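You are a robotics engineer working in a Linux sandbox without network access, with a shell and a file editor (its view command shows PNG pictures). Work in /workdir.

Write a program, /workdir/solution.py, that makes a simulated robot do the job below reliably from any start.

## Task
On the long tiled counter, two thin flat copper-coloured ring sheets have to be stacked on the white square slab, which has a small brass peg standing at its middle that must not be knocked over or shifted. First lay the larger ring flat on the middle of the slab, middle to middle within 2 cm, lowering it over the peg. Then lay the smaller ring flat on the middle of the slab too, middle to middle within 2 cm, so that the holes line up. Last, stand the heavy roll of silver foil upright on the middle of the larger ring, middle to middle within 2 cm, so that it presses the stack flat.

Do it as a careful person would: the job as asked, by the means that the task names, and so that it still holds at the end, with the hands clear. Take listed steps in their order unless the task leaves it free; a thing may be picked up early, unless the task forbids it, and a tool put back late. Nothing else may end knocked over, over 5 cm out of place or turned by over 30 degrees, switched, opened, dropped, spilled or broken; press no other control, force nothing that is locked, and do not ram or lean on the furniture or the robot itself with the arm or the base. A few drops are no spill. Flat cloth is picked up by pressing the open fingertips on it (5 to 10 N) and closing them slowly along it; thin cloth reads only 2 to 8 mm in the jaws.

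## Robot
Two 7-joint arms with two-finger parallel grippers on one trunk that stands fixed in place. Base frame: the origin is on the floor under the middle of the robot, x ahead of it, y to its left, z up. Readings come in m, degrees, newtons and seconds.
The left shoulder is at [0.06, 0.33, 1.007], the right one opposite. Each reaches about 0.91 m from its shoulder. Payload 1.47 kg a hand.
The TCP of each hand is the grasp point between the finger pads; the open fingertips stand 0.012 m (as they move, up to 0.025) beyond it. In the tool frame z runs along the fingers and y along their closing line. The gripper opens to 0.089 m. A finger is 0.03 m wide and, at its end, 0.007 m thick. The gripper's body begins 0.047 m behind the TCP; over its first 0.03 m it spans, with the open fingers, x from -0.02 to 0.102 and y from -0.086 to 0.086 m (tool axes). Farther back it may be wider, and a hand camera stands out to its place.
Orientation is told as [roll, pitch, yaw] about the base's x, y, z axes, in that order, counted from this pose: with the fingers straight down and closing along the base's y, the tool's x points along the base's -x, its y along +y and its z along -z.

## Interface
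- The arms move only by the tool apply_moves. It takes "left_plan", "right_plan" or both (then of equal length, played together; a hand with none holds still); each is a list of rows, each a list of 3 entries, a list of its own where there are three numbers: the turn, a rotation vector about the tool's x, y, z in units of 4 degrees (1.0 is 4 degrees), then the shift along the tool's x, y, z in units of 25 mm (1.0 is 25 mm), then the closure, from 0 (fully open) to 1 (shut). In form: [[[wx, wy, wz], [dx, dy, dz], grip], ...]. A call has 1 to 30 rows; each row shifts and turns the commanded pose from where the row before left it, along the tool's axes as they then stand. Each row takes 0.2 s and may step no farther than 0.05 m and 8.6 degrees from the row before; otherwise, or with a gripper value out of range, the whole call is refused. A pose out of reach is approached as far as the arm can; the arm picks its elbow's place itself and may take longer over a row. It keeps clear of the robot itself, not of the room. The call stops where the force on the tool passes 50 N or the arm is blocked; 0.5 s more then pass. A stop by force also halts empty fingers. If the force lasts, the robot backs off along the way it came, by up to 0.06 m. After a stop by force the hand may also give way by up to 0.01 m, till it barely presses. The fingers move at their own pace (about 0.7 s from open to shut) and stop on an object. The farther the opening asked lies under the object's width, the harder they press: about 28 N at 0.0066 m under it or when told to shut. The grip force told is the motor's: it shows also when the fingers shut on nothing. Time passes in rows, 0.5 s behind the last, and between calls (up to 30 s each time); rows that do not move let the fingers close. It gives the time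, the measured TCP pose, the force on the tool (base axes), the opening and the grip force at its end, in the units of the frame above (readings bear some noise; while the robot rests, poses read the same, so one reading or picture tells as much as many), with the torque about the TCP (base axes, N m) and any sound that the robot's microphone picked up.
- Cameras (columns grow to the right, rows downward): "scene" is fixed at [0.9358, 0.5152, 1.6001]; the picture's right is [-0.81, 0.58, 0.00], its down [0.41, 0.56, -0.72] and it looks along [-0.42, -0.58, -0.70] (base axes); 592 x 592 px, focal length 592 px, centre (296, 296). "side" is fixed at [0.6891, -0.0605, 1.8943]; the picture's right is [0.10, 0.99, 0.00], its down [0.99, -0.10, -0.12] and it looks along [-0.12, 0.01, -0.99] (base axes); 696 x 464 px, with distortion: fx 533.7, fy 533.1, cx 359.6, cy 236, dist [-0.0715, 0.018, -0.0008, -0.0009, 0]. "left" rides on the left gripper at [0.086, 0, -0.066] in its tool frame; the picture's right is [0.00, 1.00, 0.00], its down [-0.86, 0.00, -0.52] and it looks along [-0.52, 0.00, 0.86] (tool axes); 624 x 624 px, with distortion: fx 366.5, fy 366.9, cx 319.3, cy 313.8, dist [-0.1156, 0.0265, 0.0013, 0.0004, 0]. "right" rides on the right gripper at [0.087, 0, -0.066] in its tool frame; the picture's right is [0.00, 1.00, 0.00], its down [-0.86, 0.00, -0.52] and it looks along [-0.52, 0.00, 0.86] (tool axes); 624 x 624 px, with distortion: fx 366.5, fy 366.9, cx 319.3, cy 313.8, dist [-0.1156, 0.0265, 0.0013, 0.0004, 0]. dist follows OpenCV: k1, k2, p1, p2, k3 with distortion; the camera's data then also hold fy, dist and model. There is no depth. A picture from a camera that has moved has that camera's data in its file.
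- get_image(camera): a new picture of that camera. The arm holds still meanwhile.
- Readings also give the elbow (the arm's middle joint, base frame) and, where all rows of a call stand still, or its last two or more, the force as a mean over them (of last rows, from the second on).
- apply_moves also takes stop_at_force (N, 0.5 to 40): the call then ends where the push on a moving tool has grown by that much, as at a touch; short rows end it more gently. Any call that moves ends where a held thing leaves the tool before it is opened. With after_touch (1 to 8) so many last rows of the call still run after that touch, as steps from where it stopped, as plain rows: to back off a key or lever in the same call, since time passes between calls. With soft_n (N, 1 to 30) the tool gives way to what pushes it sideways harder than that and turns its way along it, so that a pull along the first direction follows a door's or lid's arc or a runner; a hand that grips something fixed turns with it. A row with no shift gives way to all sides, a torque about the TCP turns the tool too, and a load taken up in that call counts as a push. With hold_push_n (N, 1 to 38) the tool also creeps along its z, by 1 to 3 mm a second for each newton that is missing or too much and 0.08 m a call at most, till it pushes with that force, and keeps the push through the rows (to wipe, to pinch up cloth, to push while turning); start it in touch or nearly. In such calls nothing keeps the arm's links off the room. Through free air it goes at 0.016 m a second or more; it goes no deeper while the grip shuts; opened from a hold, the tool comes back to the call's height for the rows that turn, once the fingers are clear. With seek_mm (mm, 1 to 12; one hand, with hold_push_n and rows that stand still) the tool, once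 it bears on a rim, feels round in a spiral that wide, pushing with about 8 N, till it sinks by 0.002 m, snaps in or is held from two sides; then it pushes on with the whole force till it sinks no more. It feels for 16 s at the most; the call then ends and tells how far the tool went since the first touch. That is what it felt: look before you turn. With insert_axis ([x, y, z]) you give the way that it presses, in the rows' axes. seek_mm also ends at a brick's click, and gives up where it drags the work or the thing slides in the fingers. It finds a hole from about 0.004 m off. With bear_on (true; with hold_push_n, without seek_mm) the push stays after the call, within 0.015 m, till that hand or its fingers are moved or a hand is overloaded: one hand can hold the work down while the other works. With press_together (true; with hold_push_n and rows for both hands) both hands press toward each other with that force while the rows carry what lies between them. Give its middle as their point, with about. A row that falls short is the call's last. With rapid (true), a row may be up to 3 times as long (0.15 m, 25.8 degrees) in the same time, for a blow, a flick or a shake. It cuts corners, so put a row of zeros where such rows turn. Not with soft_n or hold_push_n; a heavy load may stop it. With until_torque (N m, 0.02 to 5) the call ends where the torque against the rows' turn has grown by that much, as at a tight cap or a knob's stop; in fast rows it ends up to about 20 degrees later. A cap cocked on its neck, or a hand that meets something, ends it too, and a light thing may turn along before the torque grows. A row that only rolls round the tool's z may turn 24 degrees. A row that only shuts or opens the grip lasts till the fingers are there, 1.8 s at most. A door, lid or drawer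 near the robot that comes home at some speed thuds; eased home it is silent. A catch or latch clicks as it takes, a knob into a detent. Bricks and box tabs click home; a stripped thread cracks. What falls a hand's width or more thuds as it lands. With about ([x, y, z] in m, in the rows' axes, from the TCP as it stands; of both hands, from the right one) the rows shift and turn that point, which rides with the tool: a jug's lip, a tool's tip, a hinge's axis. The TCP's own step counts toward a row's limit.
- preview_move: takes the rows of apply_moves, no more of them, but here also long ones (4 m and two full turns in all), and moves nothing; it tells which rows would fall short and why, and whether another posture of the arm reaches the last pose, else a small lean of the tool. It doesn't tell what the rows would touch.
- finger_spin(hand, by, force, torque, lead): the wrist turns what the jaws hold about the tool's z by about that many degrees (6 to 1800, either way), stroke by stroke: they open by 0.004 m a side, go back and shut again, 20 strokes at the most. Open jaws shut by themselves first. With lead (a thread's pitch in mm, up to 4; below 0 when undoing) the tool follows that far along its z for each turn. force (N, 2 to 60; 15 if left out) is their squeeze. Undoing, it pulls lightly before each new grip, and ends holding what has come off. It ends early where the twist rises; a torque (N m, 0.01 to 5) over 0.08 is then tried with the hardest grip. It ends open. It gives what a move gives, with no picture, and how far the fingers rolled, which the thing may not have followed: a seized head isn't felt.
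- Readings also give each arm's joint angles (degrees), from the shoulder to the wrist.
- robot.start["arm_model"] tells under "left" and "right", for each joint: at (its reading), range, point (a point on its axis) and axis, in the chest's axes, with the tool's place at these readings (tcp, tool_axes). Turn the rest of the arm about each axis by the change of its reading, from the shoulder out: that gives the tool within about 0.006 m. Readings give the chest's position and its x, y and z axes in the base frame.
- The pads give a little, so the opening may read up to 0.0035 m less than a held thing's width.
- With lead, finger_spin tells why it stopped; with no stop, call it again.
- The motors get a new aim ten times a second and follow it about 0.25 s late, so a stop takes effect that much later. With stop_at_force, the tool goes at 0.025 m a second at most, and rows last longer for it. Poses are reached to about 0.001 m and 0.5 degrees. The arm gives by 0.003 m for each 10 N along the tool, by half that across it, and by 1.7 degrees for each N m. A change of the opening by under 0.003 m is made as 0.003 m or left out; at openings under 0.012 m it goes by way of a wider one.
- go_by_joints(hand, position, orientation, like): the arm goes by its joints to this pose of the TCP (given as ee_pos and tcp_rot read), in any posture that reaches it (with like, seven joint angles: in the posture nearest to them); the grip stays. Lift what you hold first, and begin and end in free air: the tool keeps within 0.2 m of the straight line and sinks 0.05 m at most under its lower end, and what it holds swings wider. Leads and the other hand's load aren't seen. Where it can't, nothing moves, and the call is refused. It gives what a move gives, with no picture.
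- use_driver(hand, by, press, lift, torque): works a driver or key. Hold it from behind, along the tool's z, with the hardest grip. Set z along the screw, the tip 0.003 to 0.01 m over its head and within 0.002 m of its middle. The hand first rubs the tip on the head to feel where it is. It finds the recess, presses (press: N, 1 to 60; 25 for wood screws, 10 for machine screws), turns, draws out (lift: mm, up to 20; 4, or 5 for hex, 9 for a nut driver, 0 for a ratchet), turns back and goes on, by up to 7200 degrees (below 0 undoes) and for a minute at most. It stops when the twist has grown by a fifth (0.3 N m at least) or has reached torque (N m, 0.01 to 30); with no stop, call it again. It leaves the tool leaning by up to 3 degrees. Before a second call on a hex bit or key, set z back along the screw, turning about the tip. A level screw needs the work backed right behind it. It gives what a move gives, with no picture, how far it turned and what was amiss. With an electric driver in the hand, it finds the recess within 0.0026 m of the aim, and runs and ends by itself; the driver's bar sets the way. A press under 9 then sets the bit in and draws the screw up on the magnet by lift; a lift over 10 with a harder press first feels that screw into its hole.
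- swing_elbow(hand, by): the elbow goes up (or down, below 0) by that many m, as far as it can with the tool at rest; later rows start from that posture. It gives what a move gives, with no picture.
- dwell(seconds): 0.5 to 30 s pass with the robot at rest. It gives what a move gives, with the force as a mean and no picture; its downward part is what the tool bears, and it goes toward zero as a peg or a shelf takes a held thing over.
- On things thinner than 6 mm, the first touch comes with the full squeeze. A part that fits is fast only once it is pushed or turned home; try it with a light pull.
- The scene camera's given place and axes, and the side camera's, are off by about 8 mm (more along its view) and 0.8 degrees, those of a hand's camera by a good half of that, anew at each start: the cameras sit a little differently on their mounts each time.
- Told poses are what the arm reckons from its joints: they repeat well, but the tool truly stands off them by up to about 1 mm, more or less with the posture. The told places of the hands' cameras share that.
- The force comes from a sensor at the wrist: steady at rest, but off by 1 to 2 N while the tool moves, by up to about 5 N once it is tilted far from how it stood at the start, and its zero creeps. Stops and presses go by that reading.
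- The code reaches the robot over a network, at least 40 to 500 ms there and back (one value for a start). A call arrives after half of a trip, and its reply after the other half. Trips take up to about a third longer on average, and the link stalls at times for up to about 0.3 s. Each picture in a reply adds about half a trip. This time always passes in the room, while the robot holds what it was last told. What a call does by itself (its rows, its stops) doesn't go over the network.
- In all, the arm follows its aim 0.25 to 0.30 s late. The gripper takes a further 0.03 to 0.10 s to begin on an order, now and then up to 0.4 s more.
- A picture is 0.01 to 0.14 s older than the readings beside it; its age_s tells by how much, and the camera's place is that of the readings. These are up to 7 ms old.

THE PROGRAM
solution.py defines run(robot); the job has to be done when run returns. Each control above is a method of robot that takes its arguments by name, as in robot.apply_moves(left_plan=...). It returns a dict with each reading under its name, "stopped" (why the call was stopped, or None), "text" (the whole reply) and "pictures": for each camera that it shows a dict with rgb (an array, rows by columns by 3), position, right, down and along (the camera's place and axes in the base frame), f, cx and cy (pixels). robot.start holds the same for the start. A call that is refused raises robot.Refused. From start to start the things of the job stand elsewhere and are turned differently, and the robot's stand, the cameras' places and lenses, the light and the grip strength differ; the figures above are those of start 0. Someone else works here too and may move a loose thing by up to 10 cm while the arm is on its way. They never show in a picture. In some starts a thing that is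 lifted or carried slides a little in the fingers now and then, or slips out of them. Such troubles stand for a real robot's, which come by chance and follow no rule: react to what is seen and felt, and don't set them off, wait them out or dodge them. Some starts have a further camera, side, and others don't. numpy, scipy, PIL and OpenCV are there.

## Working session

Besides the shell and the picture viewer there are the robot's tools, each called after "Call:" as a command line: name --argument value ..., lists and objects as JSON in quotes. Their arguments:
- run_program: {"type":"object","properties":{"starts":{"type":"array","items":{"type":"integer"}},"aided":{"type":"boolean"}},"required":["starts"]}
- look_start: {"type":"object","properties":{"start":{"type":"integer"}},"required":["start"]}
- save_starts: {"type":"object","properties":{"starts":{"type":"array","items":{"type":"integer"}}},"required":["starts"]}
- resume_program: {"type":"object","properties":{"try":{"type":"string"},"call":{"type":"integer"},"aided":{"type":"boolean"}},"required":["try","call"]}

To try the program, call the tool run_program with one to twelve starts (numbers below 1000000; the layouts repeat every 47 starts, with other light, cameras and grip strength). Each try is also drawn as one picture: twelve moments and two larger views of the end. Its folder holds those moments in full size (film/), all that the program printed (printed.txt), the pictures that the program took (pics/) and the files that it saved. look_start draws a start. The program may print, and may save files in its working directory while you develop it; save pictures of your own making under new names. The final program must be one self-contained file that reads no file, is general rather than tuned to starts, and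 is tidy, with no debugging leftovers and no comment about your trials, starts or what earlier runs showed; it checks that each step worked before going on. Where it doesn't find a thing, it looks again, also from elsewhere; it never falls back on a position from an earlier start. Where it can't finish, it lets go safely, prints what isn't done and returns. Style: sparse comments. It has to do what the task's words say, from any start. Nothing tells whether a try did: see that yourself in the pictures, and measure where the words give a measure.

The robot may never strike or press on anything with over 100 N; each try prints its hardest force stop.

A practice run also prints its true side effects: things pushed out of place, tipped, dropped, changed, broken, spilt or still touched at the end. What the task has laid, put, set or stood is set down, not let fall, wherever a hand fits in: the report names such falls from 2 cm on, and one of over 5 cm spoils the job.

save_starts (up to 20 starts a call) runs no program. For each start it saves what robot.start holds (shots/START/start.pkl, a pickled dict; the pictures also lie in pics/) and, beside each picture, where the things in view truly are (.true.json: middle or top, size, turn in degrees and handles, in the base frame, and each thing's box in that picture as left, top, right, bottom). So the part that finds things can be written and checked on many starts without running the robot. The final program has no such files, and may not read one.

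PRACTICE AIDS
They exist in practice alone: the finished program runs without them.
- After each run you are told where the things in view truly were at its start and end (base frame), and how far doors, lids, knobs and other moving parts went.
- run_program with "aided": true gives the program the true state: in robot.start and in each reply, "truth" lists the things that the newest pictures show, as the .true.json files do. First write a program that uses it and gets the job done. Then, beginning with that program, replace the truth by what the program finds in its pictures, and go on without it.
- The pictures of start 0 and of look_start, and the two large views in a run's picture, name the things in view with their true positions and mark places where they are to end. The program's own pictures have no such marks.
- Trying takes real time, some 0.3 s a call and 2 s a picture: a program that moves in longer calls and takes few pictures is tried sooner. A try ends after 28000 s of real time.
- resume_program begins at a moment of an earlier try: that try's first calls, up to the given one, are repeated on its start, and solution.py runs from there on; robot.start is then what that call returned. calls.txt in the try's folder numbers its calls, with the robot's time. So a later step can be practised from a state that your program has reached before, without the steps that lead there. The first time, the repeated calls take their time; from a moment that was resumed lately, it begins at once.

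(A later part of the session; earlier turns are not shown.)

View /tmp/m1.png

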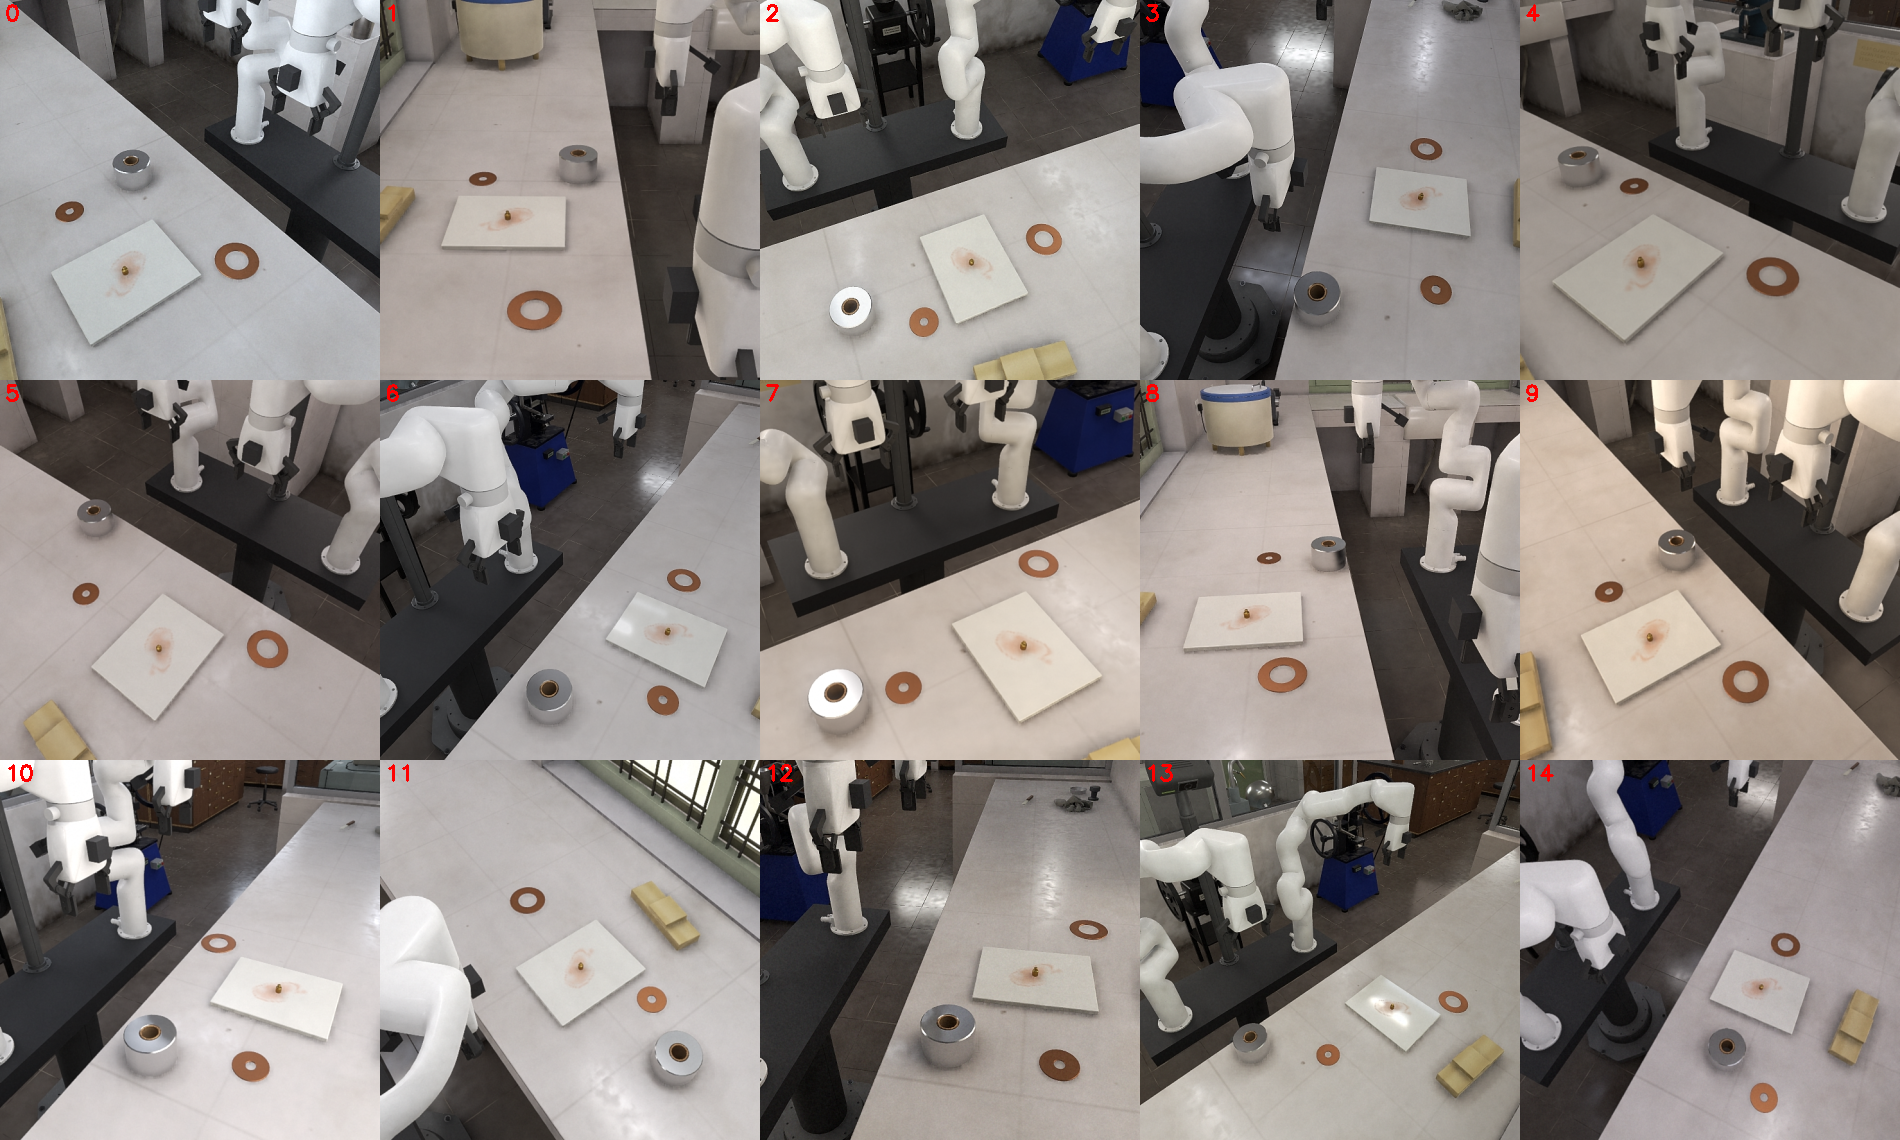

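View /tmp/m3.png

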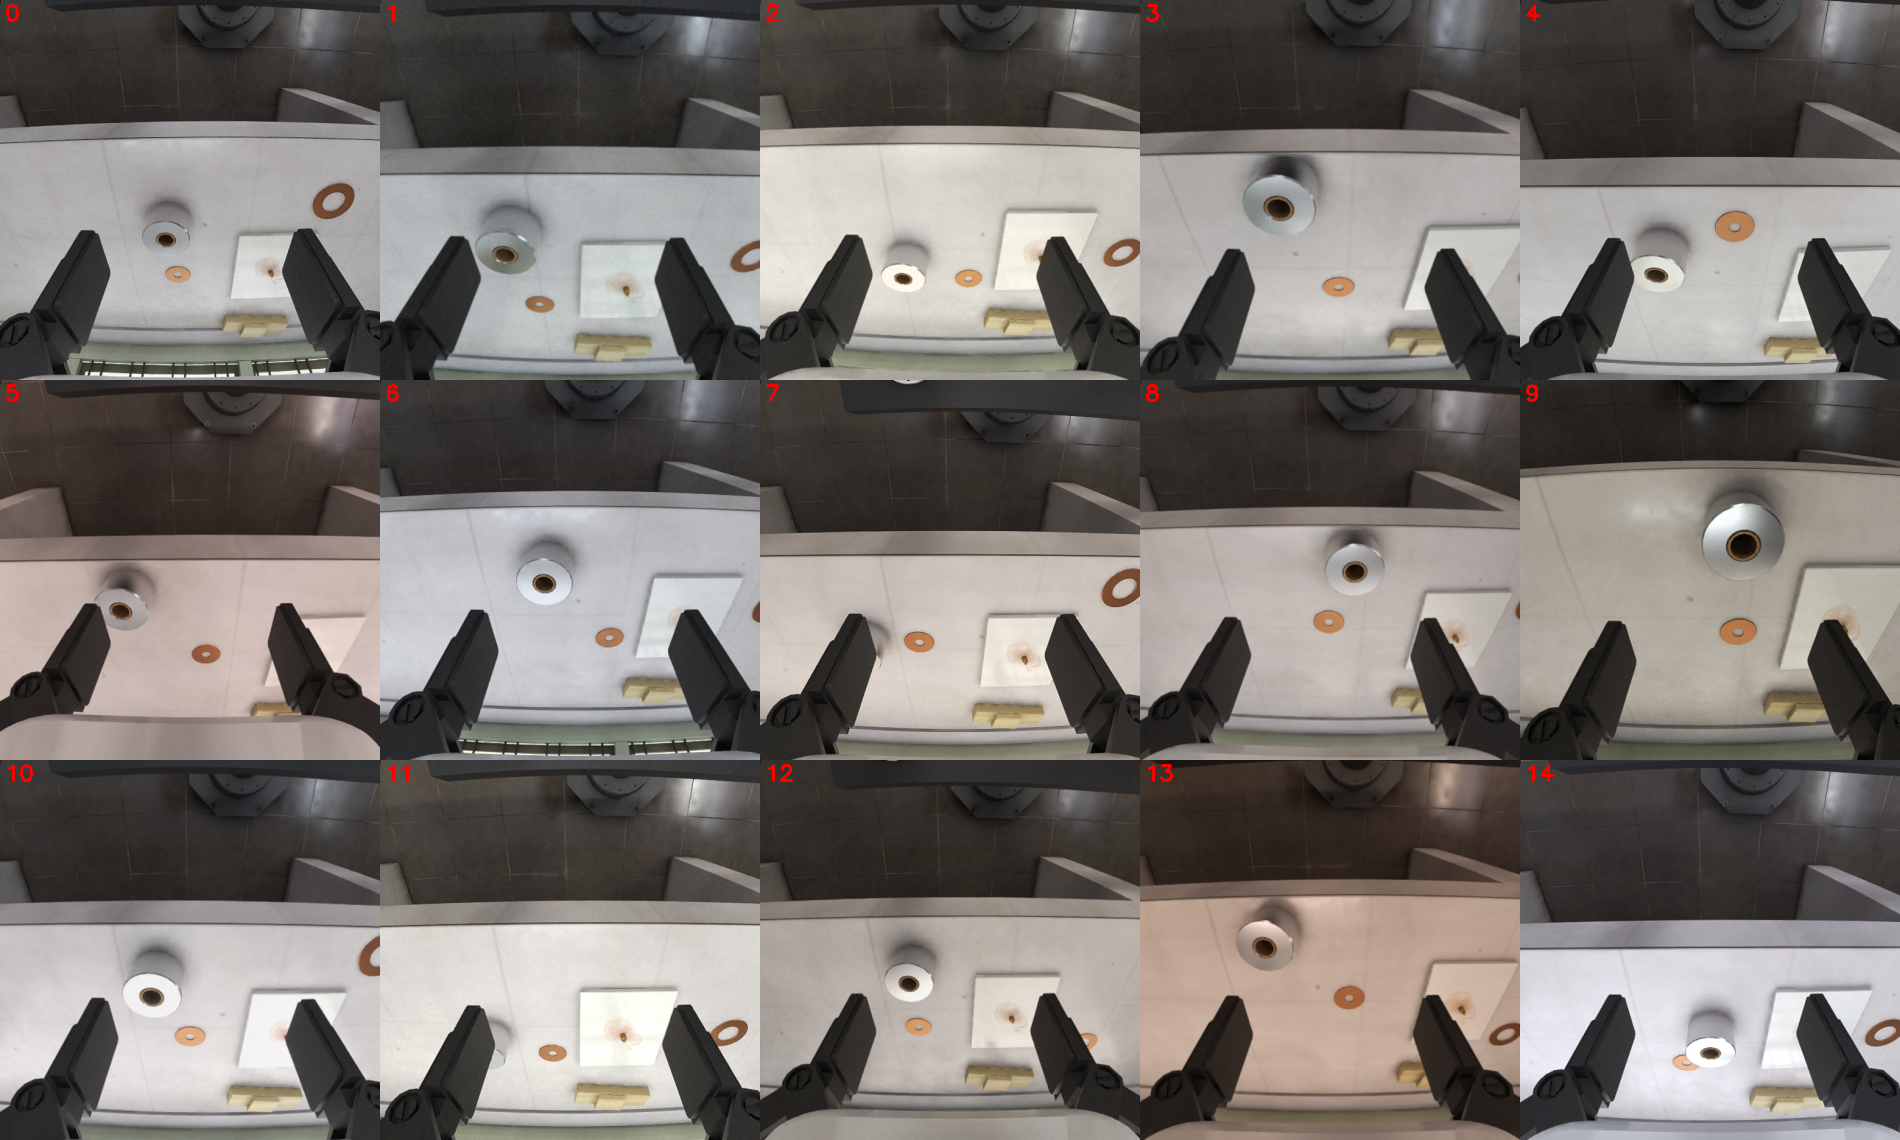

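```bash
cd /workdir; cat > geo.py <<'E'
import numpy as np,cv2,pickle,json,glob
def project(p,P):
    P=np.asarray(P,float); d=P-p['position']
    z=d@p['along']; x=(d@p['right'])/z; y=(d@p['down'])/z
    if 'dist' in p:
        k1,k2,p1,p2,k3=p['dist']; r=x*x+y*y; g=1+k1*r+k2*r*r+k3*r**3
        x,y=x*g+2*p1*x*y+p2*(r+2*x*x),y*g+p1*(r+2*y*y)+2*p2*x*y
    return np.stack([p['cx']+p['f']*x,p['cy']+p.get('fy',p['f'])*y],-1)
def ortho(p,c,z,half,res):
    n=int(2*half/res); g=(np.arange(n)-n/2)*res
    X,Y=np.meshgrid(c[0]-g,c[1]-g,indexing='ij')
    uv=project(p,np.stack([X,Y,np.full_like(X,z)],-1)).astype(np.float32)
    return cv2.remap(p['rgb'],uv[...,0],uv[...,1],cv2.INTER_CUBIC)
def load(i):
    s=pickle.load(open(f'/workdir/shots/{i}/start.pkl','rb')); th={}
    for f in glob.glob(f'/workdir/shots/{i}/pics/*.true.json'):
        for t in json.load(open(f))['things']: th[t['name']]=t
    return s,th
E
python3 -c "
from geo import *
rows=[]
for i,c,n in [(9,'right','foil roll'),(4,'right','small bath ring'),(10,'left','large bath ring'),(3,'right','foil roll'),(22,'right','small bath ring'),(22,'left','brass weight')]:
    s,t=load(i); T=t[n]
    im=ortho(s['pictures'][c],T['centre'],T['foot_top_z'][1],0.075,0.00025).copy()
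    for k in range(0,600,40): cv2.line(im,(k+20,0),(k+20,12),(255,0,0),1);cv2.line(im,(k+20,296),(k+20,304),(0,255,0),1)
    rows.append(im)
cv2.imwrite('/tmp/a.png',np.vstack([np.hstack(rows[:3]),np.hstack(rows[3:])])[...,::-1])
"
```

```text
(no output)
```

View /tmp/a.png

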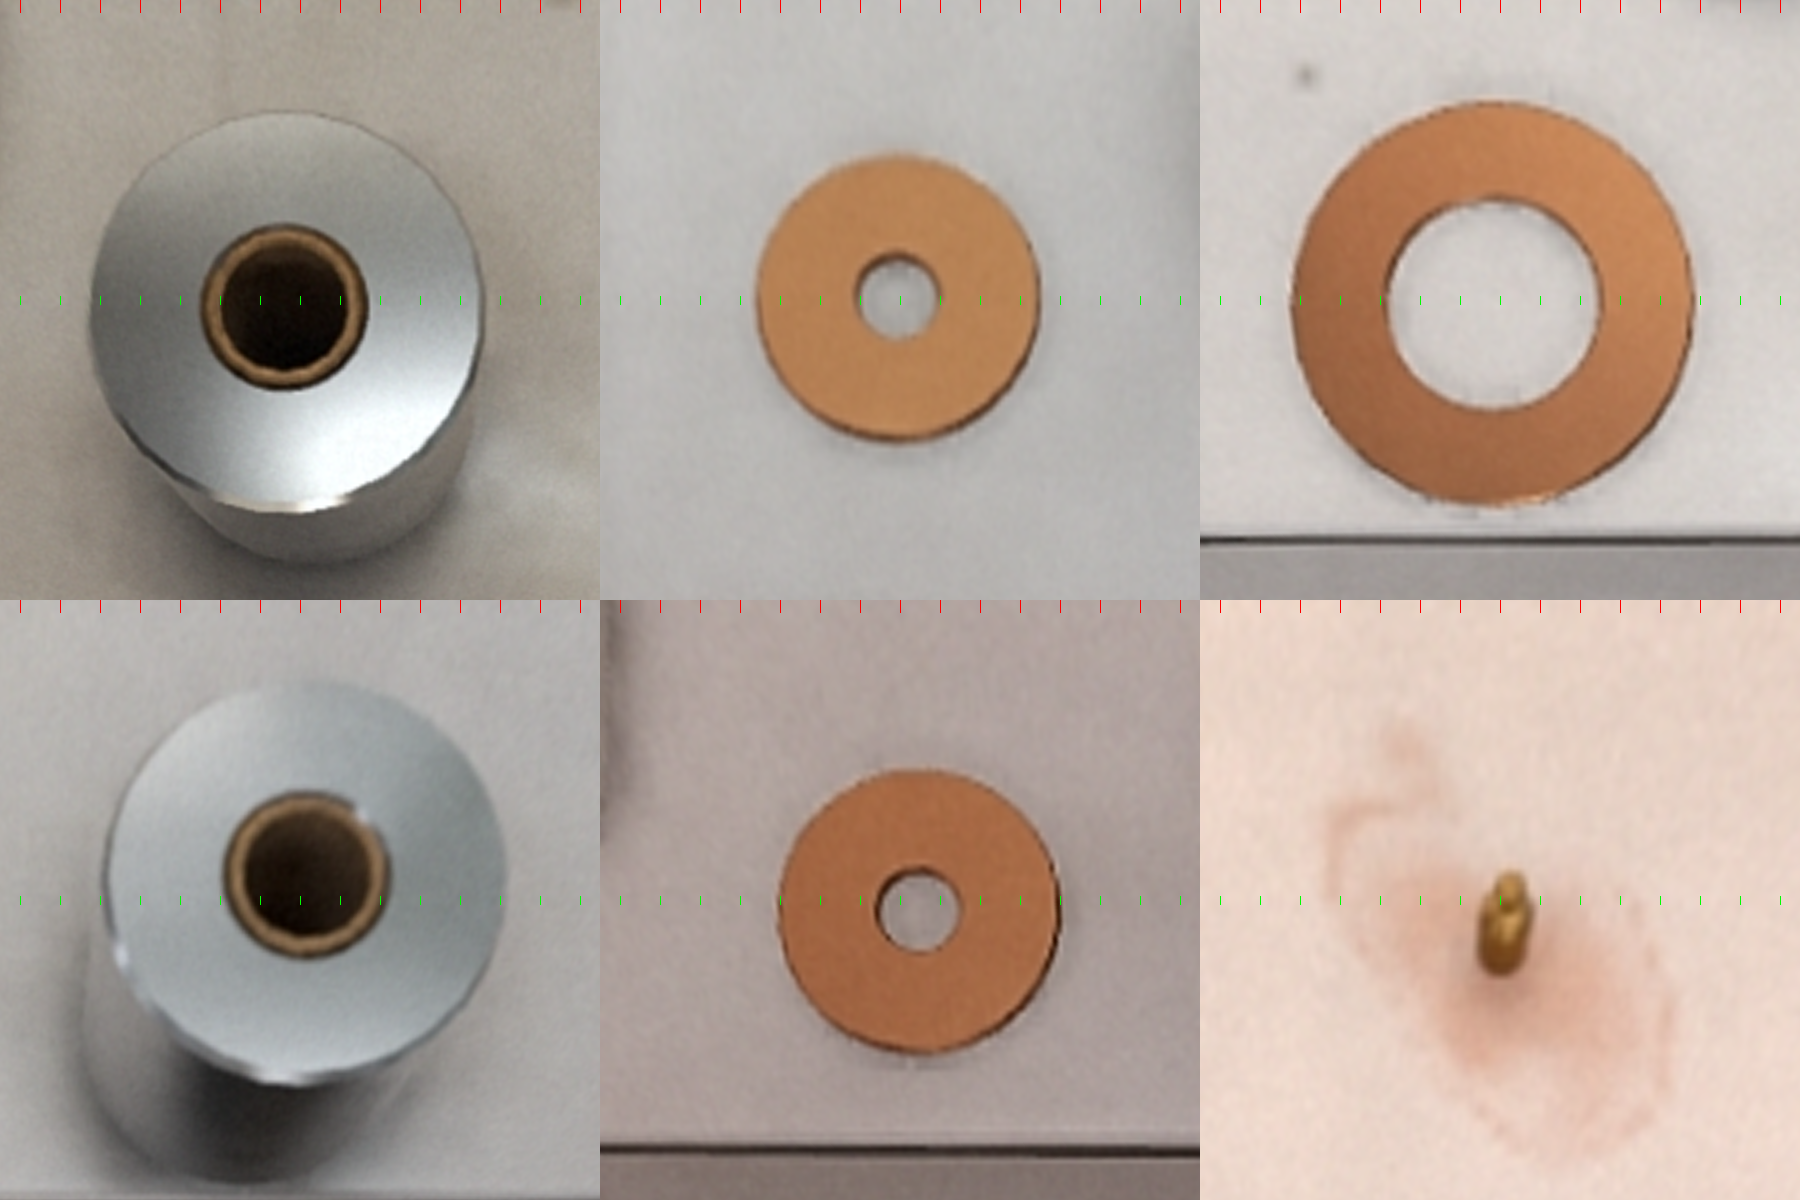

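Call:
save_starts --starts '[30,31,32,33,34,35,36,37,38,39,40,41,42,43,44,45,46]'

```text
shots/30: start.pkl, pics/000_scene.true.json, pics/000_right.true.json, pics/000_left.true.json, pics/000_side.true.json
shots/31: start.pkl, pics/000_scene.true.json, pics/000_right.true.json, pics/000_left.true.json, pics/000_side.true.json
shots/32: start.pkl, pics/000_scene.true.json, pics/000_right.true.json, pics/000_left.true.json, pics/000_side.true.json
shots/33: start.pkl, pics/000_scene.true.json, pics/000_right.true.json, pics/000_left.true.json, pics/000_side.true.json
shots/34: start.pkl, pics/000_scene.true.json, pics/000_right.true.json, pics/000_left.true.json, pics/000_side.true.json
shots/35: start.pkl, pics/000_scene.true.json, pics/000_right.true.json, pics/000_left.true.json, pics/000_side.true.json
shots/36: start.pkl, pics/000_scene.true.json, pics/000_right.true.json, pics/000_left.true.json, pics/000_side.true.json
shots/37: start.pkl, pics/000_scene.true.json, pics/000_right.true.json, pics/000_left.true.json, pics/000_side.true.json
shots/38: start.pkl, pics/000_scene.true.json, pics/000_right.true.json, pics/000_left.true.json, pics/000_side.true.json
shots/39: start.pkl, pics/000_scene.true.json, pics/000_right.true.json, pics/000_left.true.json, pics/000_side.true.json
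shots/40: start.pkl, pics/000_scene.true.json, pics/000_right.true.json, pics/000_left.true.json, pics/000_side.true.json
shots/41: start.pkl, pics/000_scene.true.json, pics/000_right.true.json, pics/000_left.true.json, pics/000_side.true.json
shots/42: start.pkl, pics/000_scene.true.json, pics/000_right.true.json, pics/000_left.true.json, pics/000_side.true.json
shots/43: start.pkl, pics/000_scene.true.json, pics/000_right.true.json, pics/000_left.true.json, pics/000_side.true.json
shots/44: start.pkl, pics/000_scene.true.json, pics/000_right.true.json, pics/000_left.true.json, pics/000_side.true.json
shots/45: start.pkl, pics/000_scene.true.json, pics/000_right.true.json, pics/000_left.true.json, pics/000_side.true.json
shots/46: start.pkl, pics/000_scene.true.json, pics/000_right.true.json, pics/000_left.true.json, pics/000_side.true.json
```

```bash
cd /workdir; python3 -c "
from geo import *
L=np.array([.06,.33]);R=np.array([.06,-.33])
for i in range(47):
    s,t=load(i)
    o=f'{i:2d} '+('S' if 'side' in s['pictures'] else '-')+f' z{t[\"foil roll\"][\"foot_top_z\"][0]}'
    for n in ['brass weight','large bath ring','small bath ring','foil roll']:
        c=np.array(t[n]['centre'][:2]); o+=f' | {c[0]:.2f},{c[1]:5.2f} L{np.linalg.norm(c-L):.2f} R{np.linalg.norm(c-R):.2f}'
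    d=np.linalg.norm(np.array(t['small bath ring']['centre'][:2])-t['foil roll']['centre'][:2])
    print(o,f'{d:.3f}',set(t)-{'brass weight','large bath ring','small bath ring','foil roll','ointment slab'} or '')
"
```

```text
 0 S z0.89 | 0.78, 0.05 L0.77 R0.81 | 0.56, 0.16 L0.52 R0.70 | 0.80,-0.20 L0.91 R0.75 | 0.60,-0.22 L0.77 R0.56 0.194 
 1 S z0.89 | 0.68,-0.09 L0.75 R0.66 | 0.60, 0.18 L0.56 R0.75 | 0.77,-0.29 L0.94 R0.71 | 0.52,-0.32 L0.79 R0.46 0.247 
 2 S z0.89 | 0.68, 0.06 L0.68 R0.73 | 0.69, 0.28 L0.63 R0.87 | 0.77,-0.11 L0.84 R0.75 | 0.69,-0.26 L0.86 R0.64 0.170 
 3 S z0.89 | 0.68, 0.16 L0.64 R0.79 | 0.69, 0.38 L0.64 R0.95 | 0.72,-0.10 L0.79 R0.70 | 0.46,-0.18 L0.65 R0.43 0.274 
 4 S z0.89 | 0.73, 0.13 L0.70 R0.81 | 0.58, 0.33 L0.52 R0.84 | 0.54,-0.10 L0.65 R0.53 | 0.60,-0.24 L0.78 R0.54 0.148 
 5 S z0.89 | 0.73, 0.12 L0.70 R0.81 | 0.56, 0.32 L0.50 R0.82 | 0.72,-0.15 L0.82 R0.69 | 0.53,-0.31 L0.79 R0.47 0.254 
 6 S z0.89 | 0.68, 0.17 L0.64 R0.80 | 0.65, 0.40 L0.59 R0.94 | 0.74,-0.00 L0.76 R0.75 | 0.53,-0.14 L0.66 R0.50 0.255 
 7 S z0.89 | 0.68,-0.07 L0.74 R0.67 | 0.48, 0.11 L0.48 R0.61 | 0.64,-0.33 L0.88 R0.58 | 0.62,-0.45 L0.96 R0.58 0.123 
 8 S z0.89 | 0.68, 0.15 L0.65 R0.78 | 0.59, 0.34 L0.54 R0.85 | 0.64,-0.16 L0.76 R0.61 | 0.47,-0.11 L0.60 R0.46 0.180 
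 9 S z0.89 | 0.68, 0.20 L0.63 R0.82 | 0.56, 0.40 L0.50 R0.88 | 0.70, 0.01 L0.72 R0.72 | 0.49,-0.01 L0.54 R0.54 0.211 
10 S z0.89 | 0.68, 0.02 L0.69 R0.71 | 0.47, 0.17 L0.44 R0.64 | 0.69,-0.20 L0.83 R0.64 | 0.51,-0.26 L0.75 R0.46 0.191 
11 S z0.89 | 0.68,-0.08 L0.74 R0.67 | 0.70, 0.19 L0.66 R0.83 | 0.77,-0.25 L0.91 R0.71 | 0.69,-0.39 L0.96 R0.64 0.162 
12 S z0.89 | 0.68,-0.06 L0.73 R0.68 | 0.82, 0.18 L0.77 R0.92 | 0.73,-0.30 L0.92 R0.67 | 0.52,-0.30 L0.78 R0.47 0.204 
13 S z0.89 | 0.68, 0.21 L0.63 R0.82 | 0.81, 0.40 L0.75 R1.05 | 0.65,-0.06 L0.71 R0.65 | 0.48,-0.21 L0.68 R0.43 0.230 
14 S z0.89 | 0.68, 0.05 L0.68 R0.73 | 0.70, 0.25 L0.64 R0.86 | 0.79,-0.24 L0.93 R0.74 | 0.66,-0.17 L0.78 R0.62 0.148 
15 S z0.89 | 0.68, 0.15 L0.65 R0.78 | 0.76, 0.34 L0.70 R0.97 | 0.70,-0.14 L0.80 R0.67 | 0.48,-0.11 L0.61 R0.48 0.222 
16 S z0.89 | 0.76, 0.05 L0.76 R0.80 | 0.56, 0.27 L0.51 R0.78 | 0.73,-0.19 L0.85 R0.69 | 0.57,-0.18 L0.72 R0.53 0.160 
17 S z0.89 | 0.68,-0.14 L0.78 R0.65 | 0.74, 0.06 L0.74 R0.78 | 0.50,-0.19 L0.68 R0.46 | 0.55,-0.48 L0.95 R0.51 0.300 
18 S z0.89 | 0.73, 0.19 L0.68 R0.85 | 0.88, 0.42 L0.83 R1.12 | 0.71,-0.00 L0.73 R0.73 | 0.51,-0.11 L0.63 R0.50 0.231 
19 S z0.89 | 0.68,-0.09 L0.75 R0.66 | 0.64, 0.11 L0.62 R0.73 | 0.88,-0.30 L1.03 R0.82 | 0.60,-0.42 L0.92 R0.54 0.304 
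20 S z0.89 | 0.68, 0.20 L0.63 R0.81 | 0.61, 0.50 L0.58 R0.99 | 0.66, 0.01 L0.68 R0.69 | 0.54,-0.06 L0.61 R0.55 0.140 
21 S z0.89 | 0.68, 0.19 L0.64 R0.81 | 0.48, 0.41 L0.43 R0.85 | 0.66, 0.00 L0.68 R0.69 | 0.65,-0.14 L0.76 R0.62 0.147 
22 S z0.89 | 0.62, 0.05 L0.63 R0.68 | 0.68, 0.23 L0.63 R0.83 | 0.47,-0.13 L0.61 R0.45 | 0.51,-0.28 L0.76 R0.45 0.157 
23 S z0.89 | 0.68,-0.08 L0.75 R0.67 | 0.60, 0.18 L0.56 R0.74 | 0.67,-0.30 L0.87 R0.61 | 0.52,-0.35 L0.81 R0.46 0.160 
24 S z0.89 | 0.68, 0.24 L0.63 R0.84 | 0.51, 0.43 L0.46 R0.88 | 0.66, 0.05 L0.66 R0.71 | 0.68,-0.11 L0.76 R0.65 0.162 
25 S z0.89 | 0.73, 0.24 L0.68 R0.88 | 0.81, 0.43 L0.75 R1.06 | 0.71, 0.05 L0.71 R0.75 | 0.55,-0.10 L0.65 R0.54 0.219 
26 S z0.89 | 0.68,-0.08 L0.74 R0.67 | 0.75, 0.14 L0.72 R0.84 | 0.83,-0.33 L1.01 R0.77 | 0.50,-0.32 L0.79 R0.44 0.323 
27 S z0.89 | 0.68, 0.17 L0.64 R0.80 | 0.46, 0.33 L0.40 R0.77 | 0.63,-0.01 L0.66 R0.65 | 0.50,-0.25 L0.73 R0.44 0.278 
28 S z0.89 | 0.78, 0.10 L0.76 R0.84 | 0.93, 0.30 L0.87 R1.08 | 0.82,-0.09 L0.87 R0.80 | 0.63,-0.28 L0.83 R0.57 0.276 
29 S z0.89 | 0.73, 0.24 L0.68 R0.88 | 0.81, 0.45 L0.76 R1.09 | 0.79,-0.02 L0.80 R0.79 | 0.60,-0.08 L0.68 R0.59 0.200 
30 S z0.89 | 0.68, 0.10 L0.66 R0.75 | 0.83, 0.34 L0.78 R1.02 | 0.75,-0.12 L0.82 R0.72 | 0.48,-0.28 L0.75 R0.43 0.315 
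31 S z0.89 | 0.68, 0.17 L0.64 R0.80 | 0.46, 0.38 L0.40 R0.81 | 0.53, 0.01 L0.57 R0.58 | 0.63,-0.13 L0.73 R0.60 0.166 
32 S z0.89 | 0.68,-0.09 L0.75 R0.66 | 0.76, 0.20 L0.71 R0.87 | 0.72,-0.30 L0.91 R0.66 | 0.65,-0.45 L0.98 R0.60 0.165 
33 S z0.89 | 0.79, 0.00 L0.80 R0.80 | 0.56, 0.10 L0.55 R0.66 | 0.91,-0.25 L1.03 R0.86 | 0.69,-0.26 L0.86 R0.64 0.219 
34 S z0.89 | 0.68, 0.05 L0.68 R0.73 | 0.62, 0.29 L0.56 R0.83 | 0.78,-0.12 L0.85 R0.75 | 0.54,-0.15 L0.68 R0.52 0.233 
35 S z0.89 | 0.65, 0.05 L0.65 R0.70 | 0.76, 0.30 L0.70 R0.94 | 0.69,-0.17 L0.80 R0.65 | 0.57,-0.33 L0.83 R0.51 0.202 
36 S z0.89 | 0.73,-0.12 L0.81 R0.70 | 0.68, 0.05 L0.68 R0.73 | 0.85,-0.38 L1.07 R0.80 | 0.50,-0.37 L0.83 R0.44 0.351 
37 S z0.89 | 0.68, 0.16 L0.64 R0.79 | 0.65, 0.47 L0.61 R0.99 | 0.66,-0.03 L0.70 R0.67 | 0.58,-0.15 L0.71 R0.55 0.146 
38 S z0.89 | 0.68,-0.12 L0.76 R0.66 | 0.73, 0.16 L0.69 R0.83 | 0.63,-0.29 L0.84 R0.58 | 0.47,-0.28 L0.73 R0.41 0.169 
39 S z0.89 | 0.73, 0.15 L0.69 R0.83 | 0.79, 0.33 L0.73 R0.99 | 0.75,-0.15 L0.84 R0.71 | 0.54,-0.21 L0.72 R0.49 0.221 
40 S z0.89 | 0.68,-0.01 L0.71 R0.70 | 0.67, 0.22 L0.62 R0.83 | 0.76,-0.19 L0.88 R0.72 | 0.48,-0.31 L0.77 R0.43 0.303 
41 S z0.89 | 0.68, 0.15 L0.65 R0.78 | 0.68, 0.44 L0.62 R0.98 | 0.73,-0.04 L0.76 R0.73 | 0.59,-0.23 L0.78 R0.54 0.235 
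42 S z0.89 | 0.68, 0.16 L0.64 R0.79 | 0.79, 0.38 L0.74 R1.02 | 0.67,-0.10 L0.74 R0.65 | 0.47,-0.12 L0.61 R0.46 0.201 
43 S z0.89 | 0.68, 0.13 L0.65 R0.77 | 0.46, 0.21 L0.42 R0.67 | 0.80,-0.11 L0.86 R0.77 | 0.58,-0.23 L0.76 R0.53 0.249 
44 S z0.89 | 0.68, 0.03 L0.69 R0.71 | 0.46, 0.15 L0.44 R0.62 | 0.58,-0.25 L0.78 R0.53 | 0.71,-0.31 L0.91 R0.65 0.142 
45 S z0.89 | 0.68,-0.17 L0.80 R0.64 | 0.65, 0.05 L0.66 R0.71 | 0.52,-0.37 L0.84 R0.46 | 0.51,-0.55 L0.98 R0.50 0.179 
46 S z0.89 | 0.73, 0.01 L0.74 R0.75 | 0.92, 0.21 L0.87 R1.01 | 0.89,-0.20 L0.98 R0.84 | 0.53,-0.07 L0.61 R0.54 0.381 
```

```bash
mkdir -p /workdir/dev; cd /workdir/dev; cat > lib.py <<'E'
import numpy as np, cv2, pickle
from scipy.spatial.transform import Rotation as Rot
DOWN=np.diag([-1.,1.,-1.])
SH={'left':np.array([.06,.33,1.007]),'right':np.array([.06,-.33,1.007])}
def rot(axis,deg): return Rot.from_euler(axis,deg,degrees=True).as_matrix()
def lean(az,tilt,spin=180):
    return rot('z',az)@rot('y',-tilt)@DOWN@rot('z',spin)
def clos(w): return float(np.clip(1-w/0.089,0,1))
class B:
    def __init__(s,robot):
        s.r=robot; s.s=dict(robot.start); s.g={h:clos(s.s[h+'_gripper_width']) if s.s[h+'_gripper_width']<0.088 else 0. for h in SH}; s.n=0; s.log=[]
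        s.truth={t['name']:t for t in robot.start.get('truth',[])}
    def take(s,o):
        s.s.update(o)
        for t in o.get('truth',[]): s.truth[t['name']]=t
        return o
    def pose(s,h):
        return np.array(s.s[h+'_ee_pos']),Rot.from_euler('xyz',s.s[h+'_tcp_rot'],degrees=True).as_matrix()@DOWN
    def rows(s,p0,R0,p1,R1,g,step=0.04,turn=8,n=None):
        rv=Rot.from_matrix(R0.T@R1).as_rotvec()
        n=n or max(1,int(np.ceil(max(np.linalg.norm(p1-p0)/step,np.degrees(np.linalg.norm(rv))/turn))))
        out=[]
        for i in range(n):
            R=R0@Rot.from_rotvec(rv*i/n).as_matrix()
            out.append([list(map(float,np.degrees(rv)/n/4)),list(map(float,R.T@(p1-p0)/n/0.025)),g])
        return out
    def move(s,h,p=None,R=None,w=None,step=0.04,turn=8,pad=0,n=None,**kw):
        p0,R0=s.pose(h)
        if w is not None: s.g[h]=clos(w)
        rows=s.rows(p0,R0,p0 if p is None else np.array(p,float),R0 if R is None else R,s.g[h],step,turn,n)+[[[0,0,0],[0,0,0],s.g[h]]]*pad
        for i in range(0,len(rows),30):
            o=s.take(s.r.apply_moves(**{h+'_plan':rows[i:i+30]},**kw))
            if o['stopped']: break
        s.show(h,o); return o
    def rel(s,h,d,**kw): return s.move(h,s.pose(h)[0]+np.array(d),**kw)
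    def grip(s,h,w,**kw):
        s.g[h]=clos(w); o=s.take(s.r.apply_moves(**{h+'_plan':[[[0,0,0],[0,0,0],s.g[h]]]},**kw)); s.show(h,o); return o
    def goj(s,h,p,R,**kw):
        o=s.take(s.r.go_by_joints(hand=h,position=list(map(float,p)),orientation=list(map(float,Rot.from_matrix(R@DOWN).as_euler('xyz',degrees=True))),**kw)); s.show(h,o); return o
    def show(s,h,o):
        print(f"t{o['time']:.1f} {h[0]} p{o[h+'_ee_pos']} r{o[h+'_tcp_rot']} F{o[h+'_ft_force']} T{o[h+'_ft_torque']} w{o[h+'_gripper_width']} g{o[h+'_gripper_force']}",o['stopped'] or '',list(o.get('pictures',{})) or '')
    def pic(s,c,tag=''):
        o=s.take(s.r.get_image(camera=c)); p=o['pictures'][c]
        pickle.dump((p,{k:v for k,v in s.s.items() if k not in('pictures',)}),open(f'p{s.n:03d}_{c}_{tag}.pkl','wb')); s.n+=1
        return p
    def T(s,n):
        t=s.truth[n]; print('   truth',n,t['centre'],t['tilt'],t['yaw']); return np.array(t['centre'])
def look_at(p,target,up=np.array([0,0,1.])):
    pass
E
cat > e1.py <<'E'
def run(robot):
    b=B(robot)
    print(robot.start['truth'])
    h='right'
    c=b.T('foil roll')
    o=b.move('left',[0.40,0.40,1.15])
    print(o['text']); print(o.keys())
    R=lean(0,0,180)
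    o=b.goj(h,[0.5,-0.2,1.08],R); print(o['text'])
    o=b.pic(h)
    b.move(h,[0.5,-0.2,0.94],R)
    for w in [0.089,0.08,0.075,0.07,0.06,0.05,0.04,0.03,0.024,0.012,0.0]:
        b.grip(h,w)
        b.pic(h,f'w{w}')
        b.move(h,[0.5,-0.2,0.92],R)
        o=b.move(h,[0.5,-0.2,0.89],R,step=0.002,stop_at_force=3)
        if w==0.089: print(o['text'])
        o=b.take(robot.dwell(seconds=0.5)); b.show(h,o)
        b.move(h,[0.5,-0.2,0.93],R)
    print(robot.preview_move(right_plan=[[[0,0,0],[20,0,0],0]]))
E
cat > mk.sh <<'E'
cat /workdir/dev/lib.py /workdir/dev/$1 > /workdir/solution.py
E
sh mk.sh e1.py
```

```text
(no output)
```

Call:
run_program --starts '[9]' --aided true

```text
start 9: the program ran to its end; ended at 72 s after 71 calls; force stops 0; side effects: none; picture: runs/004_start9/film.png
truly, at the start (base frame, m): large bath ring middle [0.555, 0.401, 0.891], turned 135.0 degrees; ointment slab middle [0.68, 0.202, 0.896], turned -90.0 degrees; small bath ring middle [0.699, 0.006, 0.891], turned 26.0 degrees; foil roll middle [0.488, -0.006, 0.922], turned -136.0 degrees; brass weight middle [0.68, 0.202, 0.912], turned 180.0 degrees
truly, at the end (base frame, m): large bath ring middle [0.555, 0.401, 0.891], turned 135.0 degrees; ointment slab middle [0.68, 0.202, 0.896], turned -90.0 degrees; small bath ring middle [0.699, 0.006, 0.891], turned 26.0 degrees; foil roll middle [0.488, -0.006, 0.922], turned -136.0 degrees; brass weight middle [0.68, 0.202, 0.912], turned 180.0 degrees
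.7] F[0.0, -0.3, -0.2] T[0.04, 0.0, 0.01] w0.024 g0.0  
t61.7 r p[0.4995, -0.1988, 0.93] r[0.0, 0.1, -179.7] F[0.3, -0.4, -0.2] T[0.07, 0.05, 0.0] w0.012 g0.2  
t62.6 r p[0.5005, -0.2007, 0.92] r[-0.3, -0.2, 179.9] F[0.1, 0.1, 0.0] T[-0.02, 0.01, 0.0] w0.012 g0.1  
t64.2 r p[0.5003, -0.201, 0.9152] r[-0.3, -0.3, 179.9] F[0.2, -0.2, 0.2] T[0.02, 0.03, 0.0] w0.012 g0.0 stopped in row 5 (right hand): the force on the tool changed by as much as was asked; the commanded pose now lies on the row's line, as far along as the tool got 
t65.3 r p[0.5004, -0.201, 0.9152] r[-0.3, -0.3, 179.9] F[0.1, -0.1, 0.1] T[0.0, 0.03, 0.0] w0.012 g0.1  
t66.1 r p[0.5, -0.1998, 0.9299] r[0.4, -0.1, 179.9] F[0.3, -0.5, -0.1] T[0.08, 0.04, 0.0] w0.012 g0.1  
t67.1 r p[0.5, -0.1997, 0.9299] r[0.4, -0.1, 179.9] F[0.2, -0.4, -0.1] T[0.07, 0.03, 0.01] w0.0 g18.9  
t68.1 r p[0.4997, -0.2006, 0.9206] r[0.0, 0.3, -179.6] F[0.3, -0.2, -0.4] T[0.02, 0.06, 0.02] w0.0 g18.8  
t69.7 r p[0.5004, -0.1999, 0.9143] r[0.0, 0.2, -179.6] F[-0.1, -0.1, 0.4] T[-0.02, 0.03, 0.0] w0.0 g19.0 stopped in row 5 (right hand): the force on the tool changed by as much as was asked; the commanded pose now lies on the row's line, as far along as the tool got 
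t70.8 r p[0.5004, -0.1998, 0.9143] r[0.0, 0.3, -179.6] F[0.1, 0.1, 0.0] T[-0.02, 0.03, 0.0] w0.0 g18.7  
t71.6 r p[0.4991, -0.2003, 0.9292] r[0.0, 0.0, 179.6] F[0.0, 0.0, -0.1] T[0.0, 0.01, 0.01] w0.0 g18.7  
{'stopped': None, 'text': 'right hand would fall short: row 1 (row 1: the arm is stretched; short by 0.25 m and 0.0 degrees; no clear posture reaches the last pose from here)', 'right hand would fall short': 'row 1 (row 1: the arm is stretched; short by 0.25 m and 0.0 degrees; no clear posture reaches the last pose from here)', 'truth': [{'name': 'large bath ring', 'centre': [0.555, 0.401, 0.891], 'size': [0.1, 0.1, 0.003], 'yaw': 135.0, 'tilt': 0, 'foot_top_z': [0.89, 0.893]}, {'name': 'ointment slab', 'centre': [0.68, 0.202, 0.896], 'size': [0.2, 0.26, 0.012], 'yaw': -90.0, 'tilt': 0, 'foot_top_z': [0.89, 0.902]}, {'name': 'small bath ring', 'centre': [0.699, 0.006, 0.891], 'size': [0.072, 0.072, 0.003], 'yaw': 26.0, 'tilt': 0, 'foot_top_z': [0.89, 0.893]}, {'name': 'foil roll', 'centre': [0.488, -0.006, 0.922], 'size': [0.1, 0.1, 0.065], 'yaw': -136.0, 'tilt': 0, 'foot_top_z': [0.89, 0.955]}, {'name': 'brass weight', 'centre': [0.68, 0.202, 0.912], 'size': [0.014, 0.014, 0.021], 'yaw': 180.0, 'tilt': 0, 'foot_top_z': [0.902, 0.923]}], 'pictures': {}}
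```

```bash
cd /workdir/runs/004_start9; ls . pics film | head -70; cut -c1-200 printed.txt | head -70; grep -A1 "stopped in" printed.txt | grep -v stopped | cut -c1-150; head -5 calls.txt
```

```text
.:
calls.txt
film
film.png
p000_right_.pkl
p001_right_w0.089.pkl
p002_right_w0.08.pkl
p003_right_w0.075.pkl
p004_right_w0.07.pkl
p005_right_w0.06.pkl
p006_right_w0.05.pkl
p007_right_w0.04.pkl
p008_right_w0.03.pkl
p009_right_w0.024.pkl
p010_right_w0.012.pkl
p011_right_w0.0.pkl
pics
printed.txt
solution.py

film:
00_0s.png
01_5s.png
02_12s.png
03_24s.png
04_31s.png
05_37s.png
06_42s.png
07_48s.png
08_53s.png
09_64s.png
10_70s.png
11_72s.png

pics:
000_left.json
000_left.png
000_right.json
000_right.png
000_scene.json
000_scene.png
000_side.json
000_side.png
004_right.json
004_right.png
007_right.json
007_right.png
014_right.json
014_right.png
021_right.json
021_right.png
028_right.json
028_right.png
035_right.json
035_right.png
042_right.json
042_right.png
049_right.json
049_right.png
056_right.json
056_right.png
063_right.json
063_right.png
070_right.json
070_right.png
077_right.json
077_right.png
[{'name': 'large bath ring', 'centre': [0.555, 0.401, 0.891], 'size': [0.1, 0.1, 0.003], 'yaw': 135.0, 'tilt': 0, 'foot_top_z': [0.89, 0.893]}, {'name': 'ointment slab', 'centre': [0.68, 0.202, 0.896]
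   truth foil roll [0.488, -0.006, 0.922] 0 -136.0
t1.5 l p[0.3998, 0.3995, 1.1494] r[-0.1, 0.1, -0.1] F[-0.3, -0.2, -0.1] T[0.0, -0.04, 0.0] w0.0888 g0.1  
time: 1.5
left_ee_pos: [0.3998, 0.3995, 1.1494]
left_tcp_rot: [-0.1, 0.1, -0.1]
left_ft_force: [-0.3, -0.2, -0.1]
left_ft_torque: [0.0, -0.04, 0.0]
left_gripper_width: 0.0888
left_gripper_force: 0.1
left_joint angles: [79.4, -53.7, -46.0, 105.5, -38.7, 112.4, -149.3]
left_elbow: [0.058, 0.548, 1.2102]
right_ee_pos: [0.4612, -0.0375, 1.1316]
right_tcp_rot: [0.0, 0.0, -0.1]
right_ft_force: [0.4, -0.2, -0.1]
right_ft_torque: [0.02, 0.05, 0.0]
right_gripper_width: 0.0888
right_gripper_force: 0.1
right_joint angles: [24.2, 5.5, 12.9, 83.4, -1.2, 91.2, -142.9]
right_elbow: [0.127, -0.287, 1.2938]
left joints allow a turn about the tool's z of: [60.0, -360.0]
chest position: [-0.0, -0.0001, 1.007]
chest axes: [[1.0, 0.0, 0.0], [0.0, 1.0, 0.0002], [0.0, -0.0002, 1.0]]
dict_keys(['stopped', 'text', 'time', 'left_ee_pos', 'left_tcp_rot', 'left_ft_force', 'left_ft_torque', 'left_gripper_width', 'left_gripper_force', 'left_joint angles', 'left_elbow', 'right_ee_pos', '
t5.4 r p[0.4998, -0.2006, 1.0802] r[0.1, -0.1, 179.9] F[-0.1, 0.1, 0.2] T[-0.01, -0.02, 0.0] w0.0888 g0.0  
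time: 5.4
left_ee_pos: [0.3999, 0.3997, 1.1497]
left_tcp_rot: [0.0, 0.0, 0.0]
left_ft_force: [-0.2, 0.2, 0.2]
left_ft_torque: [-0.03, -0.04, 0.0]
left_gripper_width: 0.0888
left_gripper_force: 0.1
left_joint angles: [79.4, -53.6, -46.0, 105.5, -38.8, 112.4, -149.2]
left_elbow: [0.0582, 0.5471, 1.2101]
right_ee_pos: [0.4998, -0.2006, 1.0802]
right_tcp_rot: [0.1, -0.1, 179.9]
right_ft_force: [-0.1, 0.1, 0.2]
right_ft_torque: [-0.01, -0.02, 0.0]
right_gripper_width: 0.0888
right_gripper_force: 0.0
right_joint angles: [13.7, -3.8, 2.6, 102.6, 0.1, 81.3, 16.4]
right_elbow: [0.091, -0.3199, 1.3031]
chest position: [-0.0, -0.0, 1.007]
chest axes: [[1.0, 0.0, 0.0], [0.0, 1.0, 0.0], [0.0, 0.0, 1.0]]
t7.0 r p[0.5001, -0.1989, 0.9398] r[0.2, -0.2, 180.0] F[-0.2, 0.0, 0.1] T[0.0, -0.03, 0.0] w0.0888 g0.0  
t7.8 r p[0.5006, -0.1995, 0.9403] r[-0.3, 0.1, 180.0] F[-0.1, 0.2, -0.1] T[-0.03, -0.02, 0.0] w0.0888 g0.1  
t8.8 r p[0.5002, -0.1995, 0.9205] r[0.2, -0.1, -180.0] F[0.2, 0.4, -0.1] T[-0.06, 0.03, -0.01] w0.0888 g0.0  
t11.6 r p[0.5004, -0.1997, 0.9021] r[0.1, -0.1, 180.0] F[-0.3, -0.5, 0.8] T[0.04, -0.05, -0.01] w0.0888 g0.1 stopped in row 11 (right hand): the force on the tool changed by as much as was asked; the 
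time: 11.6
left_ee_pos: [0.3999, 0.3997, 1.1497]
left_tcp_rot: [0.0, 0.0, 0.0]
left_ft_force: [-0.4, 0.2, 0.0]
left_ft_torque: [-0.04, -0.06, 0.0]
left_gripper_width: 0.0888
left_gripper_force: 0.1
left_joint angles: [79.4, -53.6, -46.0, 105.5, -38.8, 112.4, -149.2]
left_elbow: [0.0582, 0.5471, 1.2101]
right_ee_pos: [0.5004, -0.1997, 0.9021]
right_tcp_rot: [0.1, -0.1, 180.0]
right_ft_force: [-0.3, -0.5, 0.8]
right_ft_torque: [0.04, -0.05, -0.01]
right_gripper_width: 0.0888
right_gripper_force: 0.1
right_joint angles: [13.5, 2.5, 3.0, 125.2, -0.2, 52.5, 16.7]
right_elbow: [0.1231, -0.3121, 1.2969]
right joints allow a turn about the tool's z of: [150.0, -190.0]
chest position: [-0.0, -0.0, 1.007]
chest axes: [[1.0, 0.0, 0.0], [0.0, 1.0, 0.0], [0.0, 0.0, 1.0]]
stopped in row 11 (right hand): the force on the tool changed by as much as was asked; the commanded pose now lies on the row's line, as far along as the tool got
t12.7 r p[0.5005, -0.1995, 0.9021] r[0.1, -0.1, 180.0] F[-0.1, -0.3, 0.4] T[0.03, 0.0, 0.0] w0.0888 g0.1  
time: 11.6
--
t12.7 r p[0.5005, -0.1995, 0.9021] r[0.1, -0.1, 180.0] F[-0.1, -0.3, 0.4] T[0.03, 0.0, 0.0] w0.0888 g0.1  
--
t19.3 r p[0.5001, -0.1995, 0.906] r[0.1, -0.2, -180.0] F[0.0, -0.5, 0.6] T[0.06, 0.02, 0.01] w0.08 g0.4  
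--
t25.5 r p[0.5003, -0.2004, 0.9073] r[0.1, -0.2, -180.0] F[0.2, -0.4, 0.6] T[0.04, 0.06, 0.01] w0.0748 g0.1  
--
t31.8 r p[0.5005, -0.1995, 0.9088] r[-0.3, -0.1, -180.0] F[-0.2, 0.2, 0.3] T[-0.05, -0.01, 0.0] w0.07 g0.2  
--
t37.7 r p[0.5004, -0.1999, 0.911] r[-0.3, 0.0, -180.0] F[0.2, 0.0, 0.0] T[-0.02, 0.04, 0.0] w0.06 g0.3  
--
t43.3 r p[0.5003, -0.2005, 0.913] r[0.4, 0.2, -180.0] F[0.0, 0.3, 0.1] T[-0.01, 0.04, 0.01] w0.05 g0.1  
--
t48.8 r p[0.5, -0.1993, 0.914] r[0.1, -0.1, -180.0] F[-0.2, -0.4, 0.1] T[0.05, -0.02, 0.01] w0.04 g0.0  
--
t54.3 r p[0.5005, -0.2002, 0.9148] r[0.0, 0.3, -179.9] F[-0.1, -0.1, 0.3] T[0.01, -0.01, 0.0] w0.03 g0.1  
--
t59.8 r p[0.5001, -0.2, 0.9152] r[0.0, 0.2, 179.8] F[0.1, -0.3, 0.1] T[0.04, 0.01, -0.01] w0.024 g0.0  
--
t65.3 r p[0.5004, -0.201, 0.9152] r[-0.3, -0.3, 179.9] F[0.1, -0.1, 0.1] T[0.0, 0.03, 0.0] w0.012 g0.1  
--
t70.8 r p[0.5004, -0.1998, 0.9143] r[0.0, 0.3, -179.6] F[0.1, 0.1, 0.0] T[-0.02, 0.03, 0.0] w0.0 g18.7  
1 1.5 s apply_moves
2 5.4 s go_by_joints
3 5.5 s get_image
4 7.0 s apply_moves
5 7.8 s apply_moves
```

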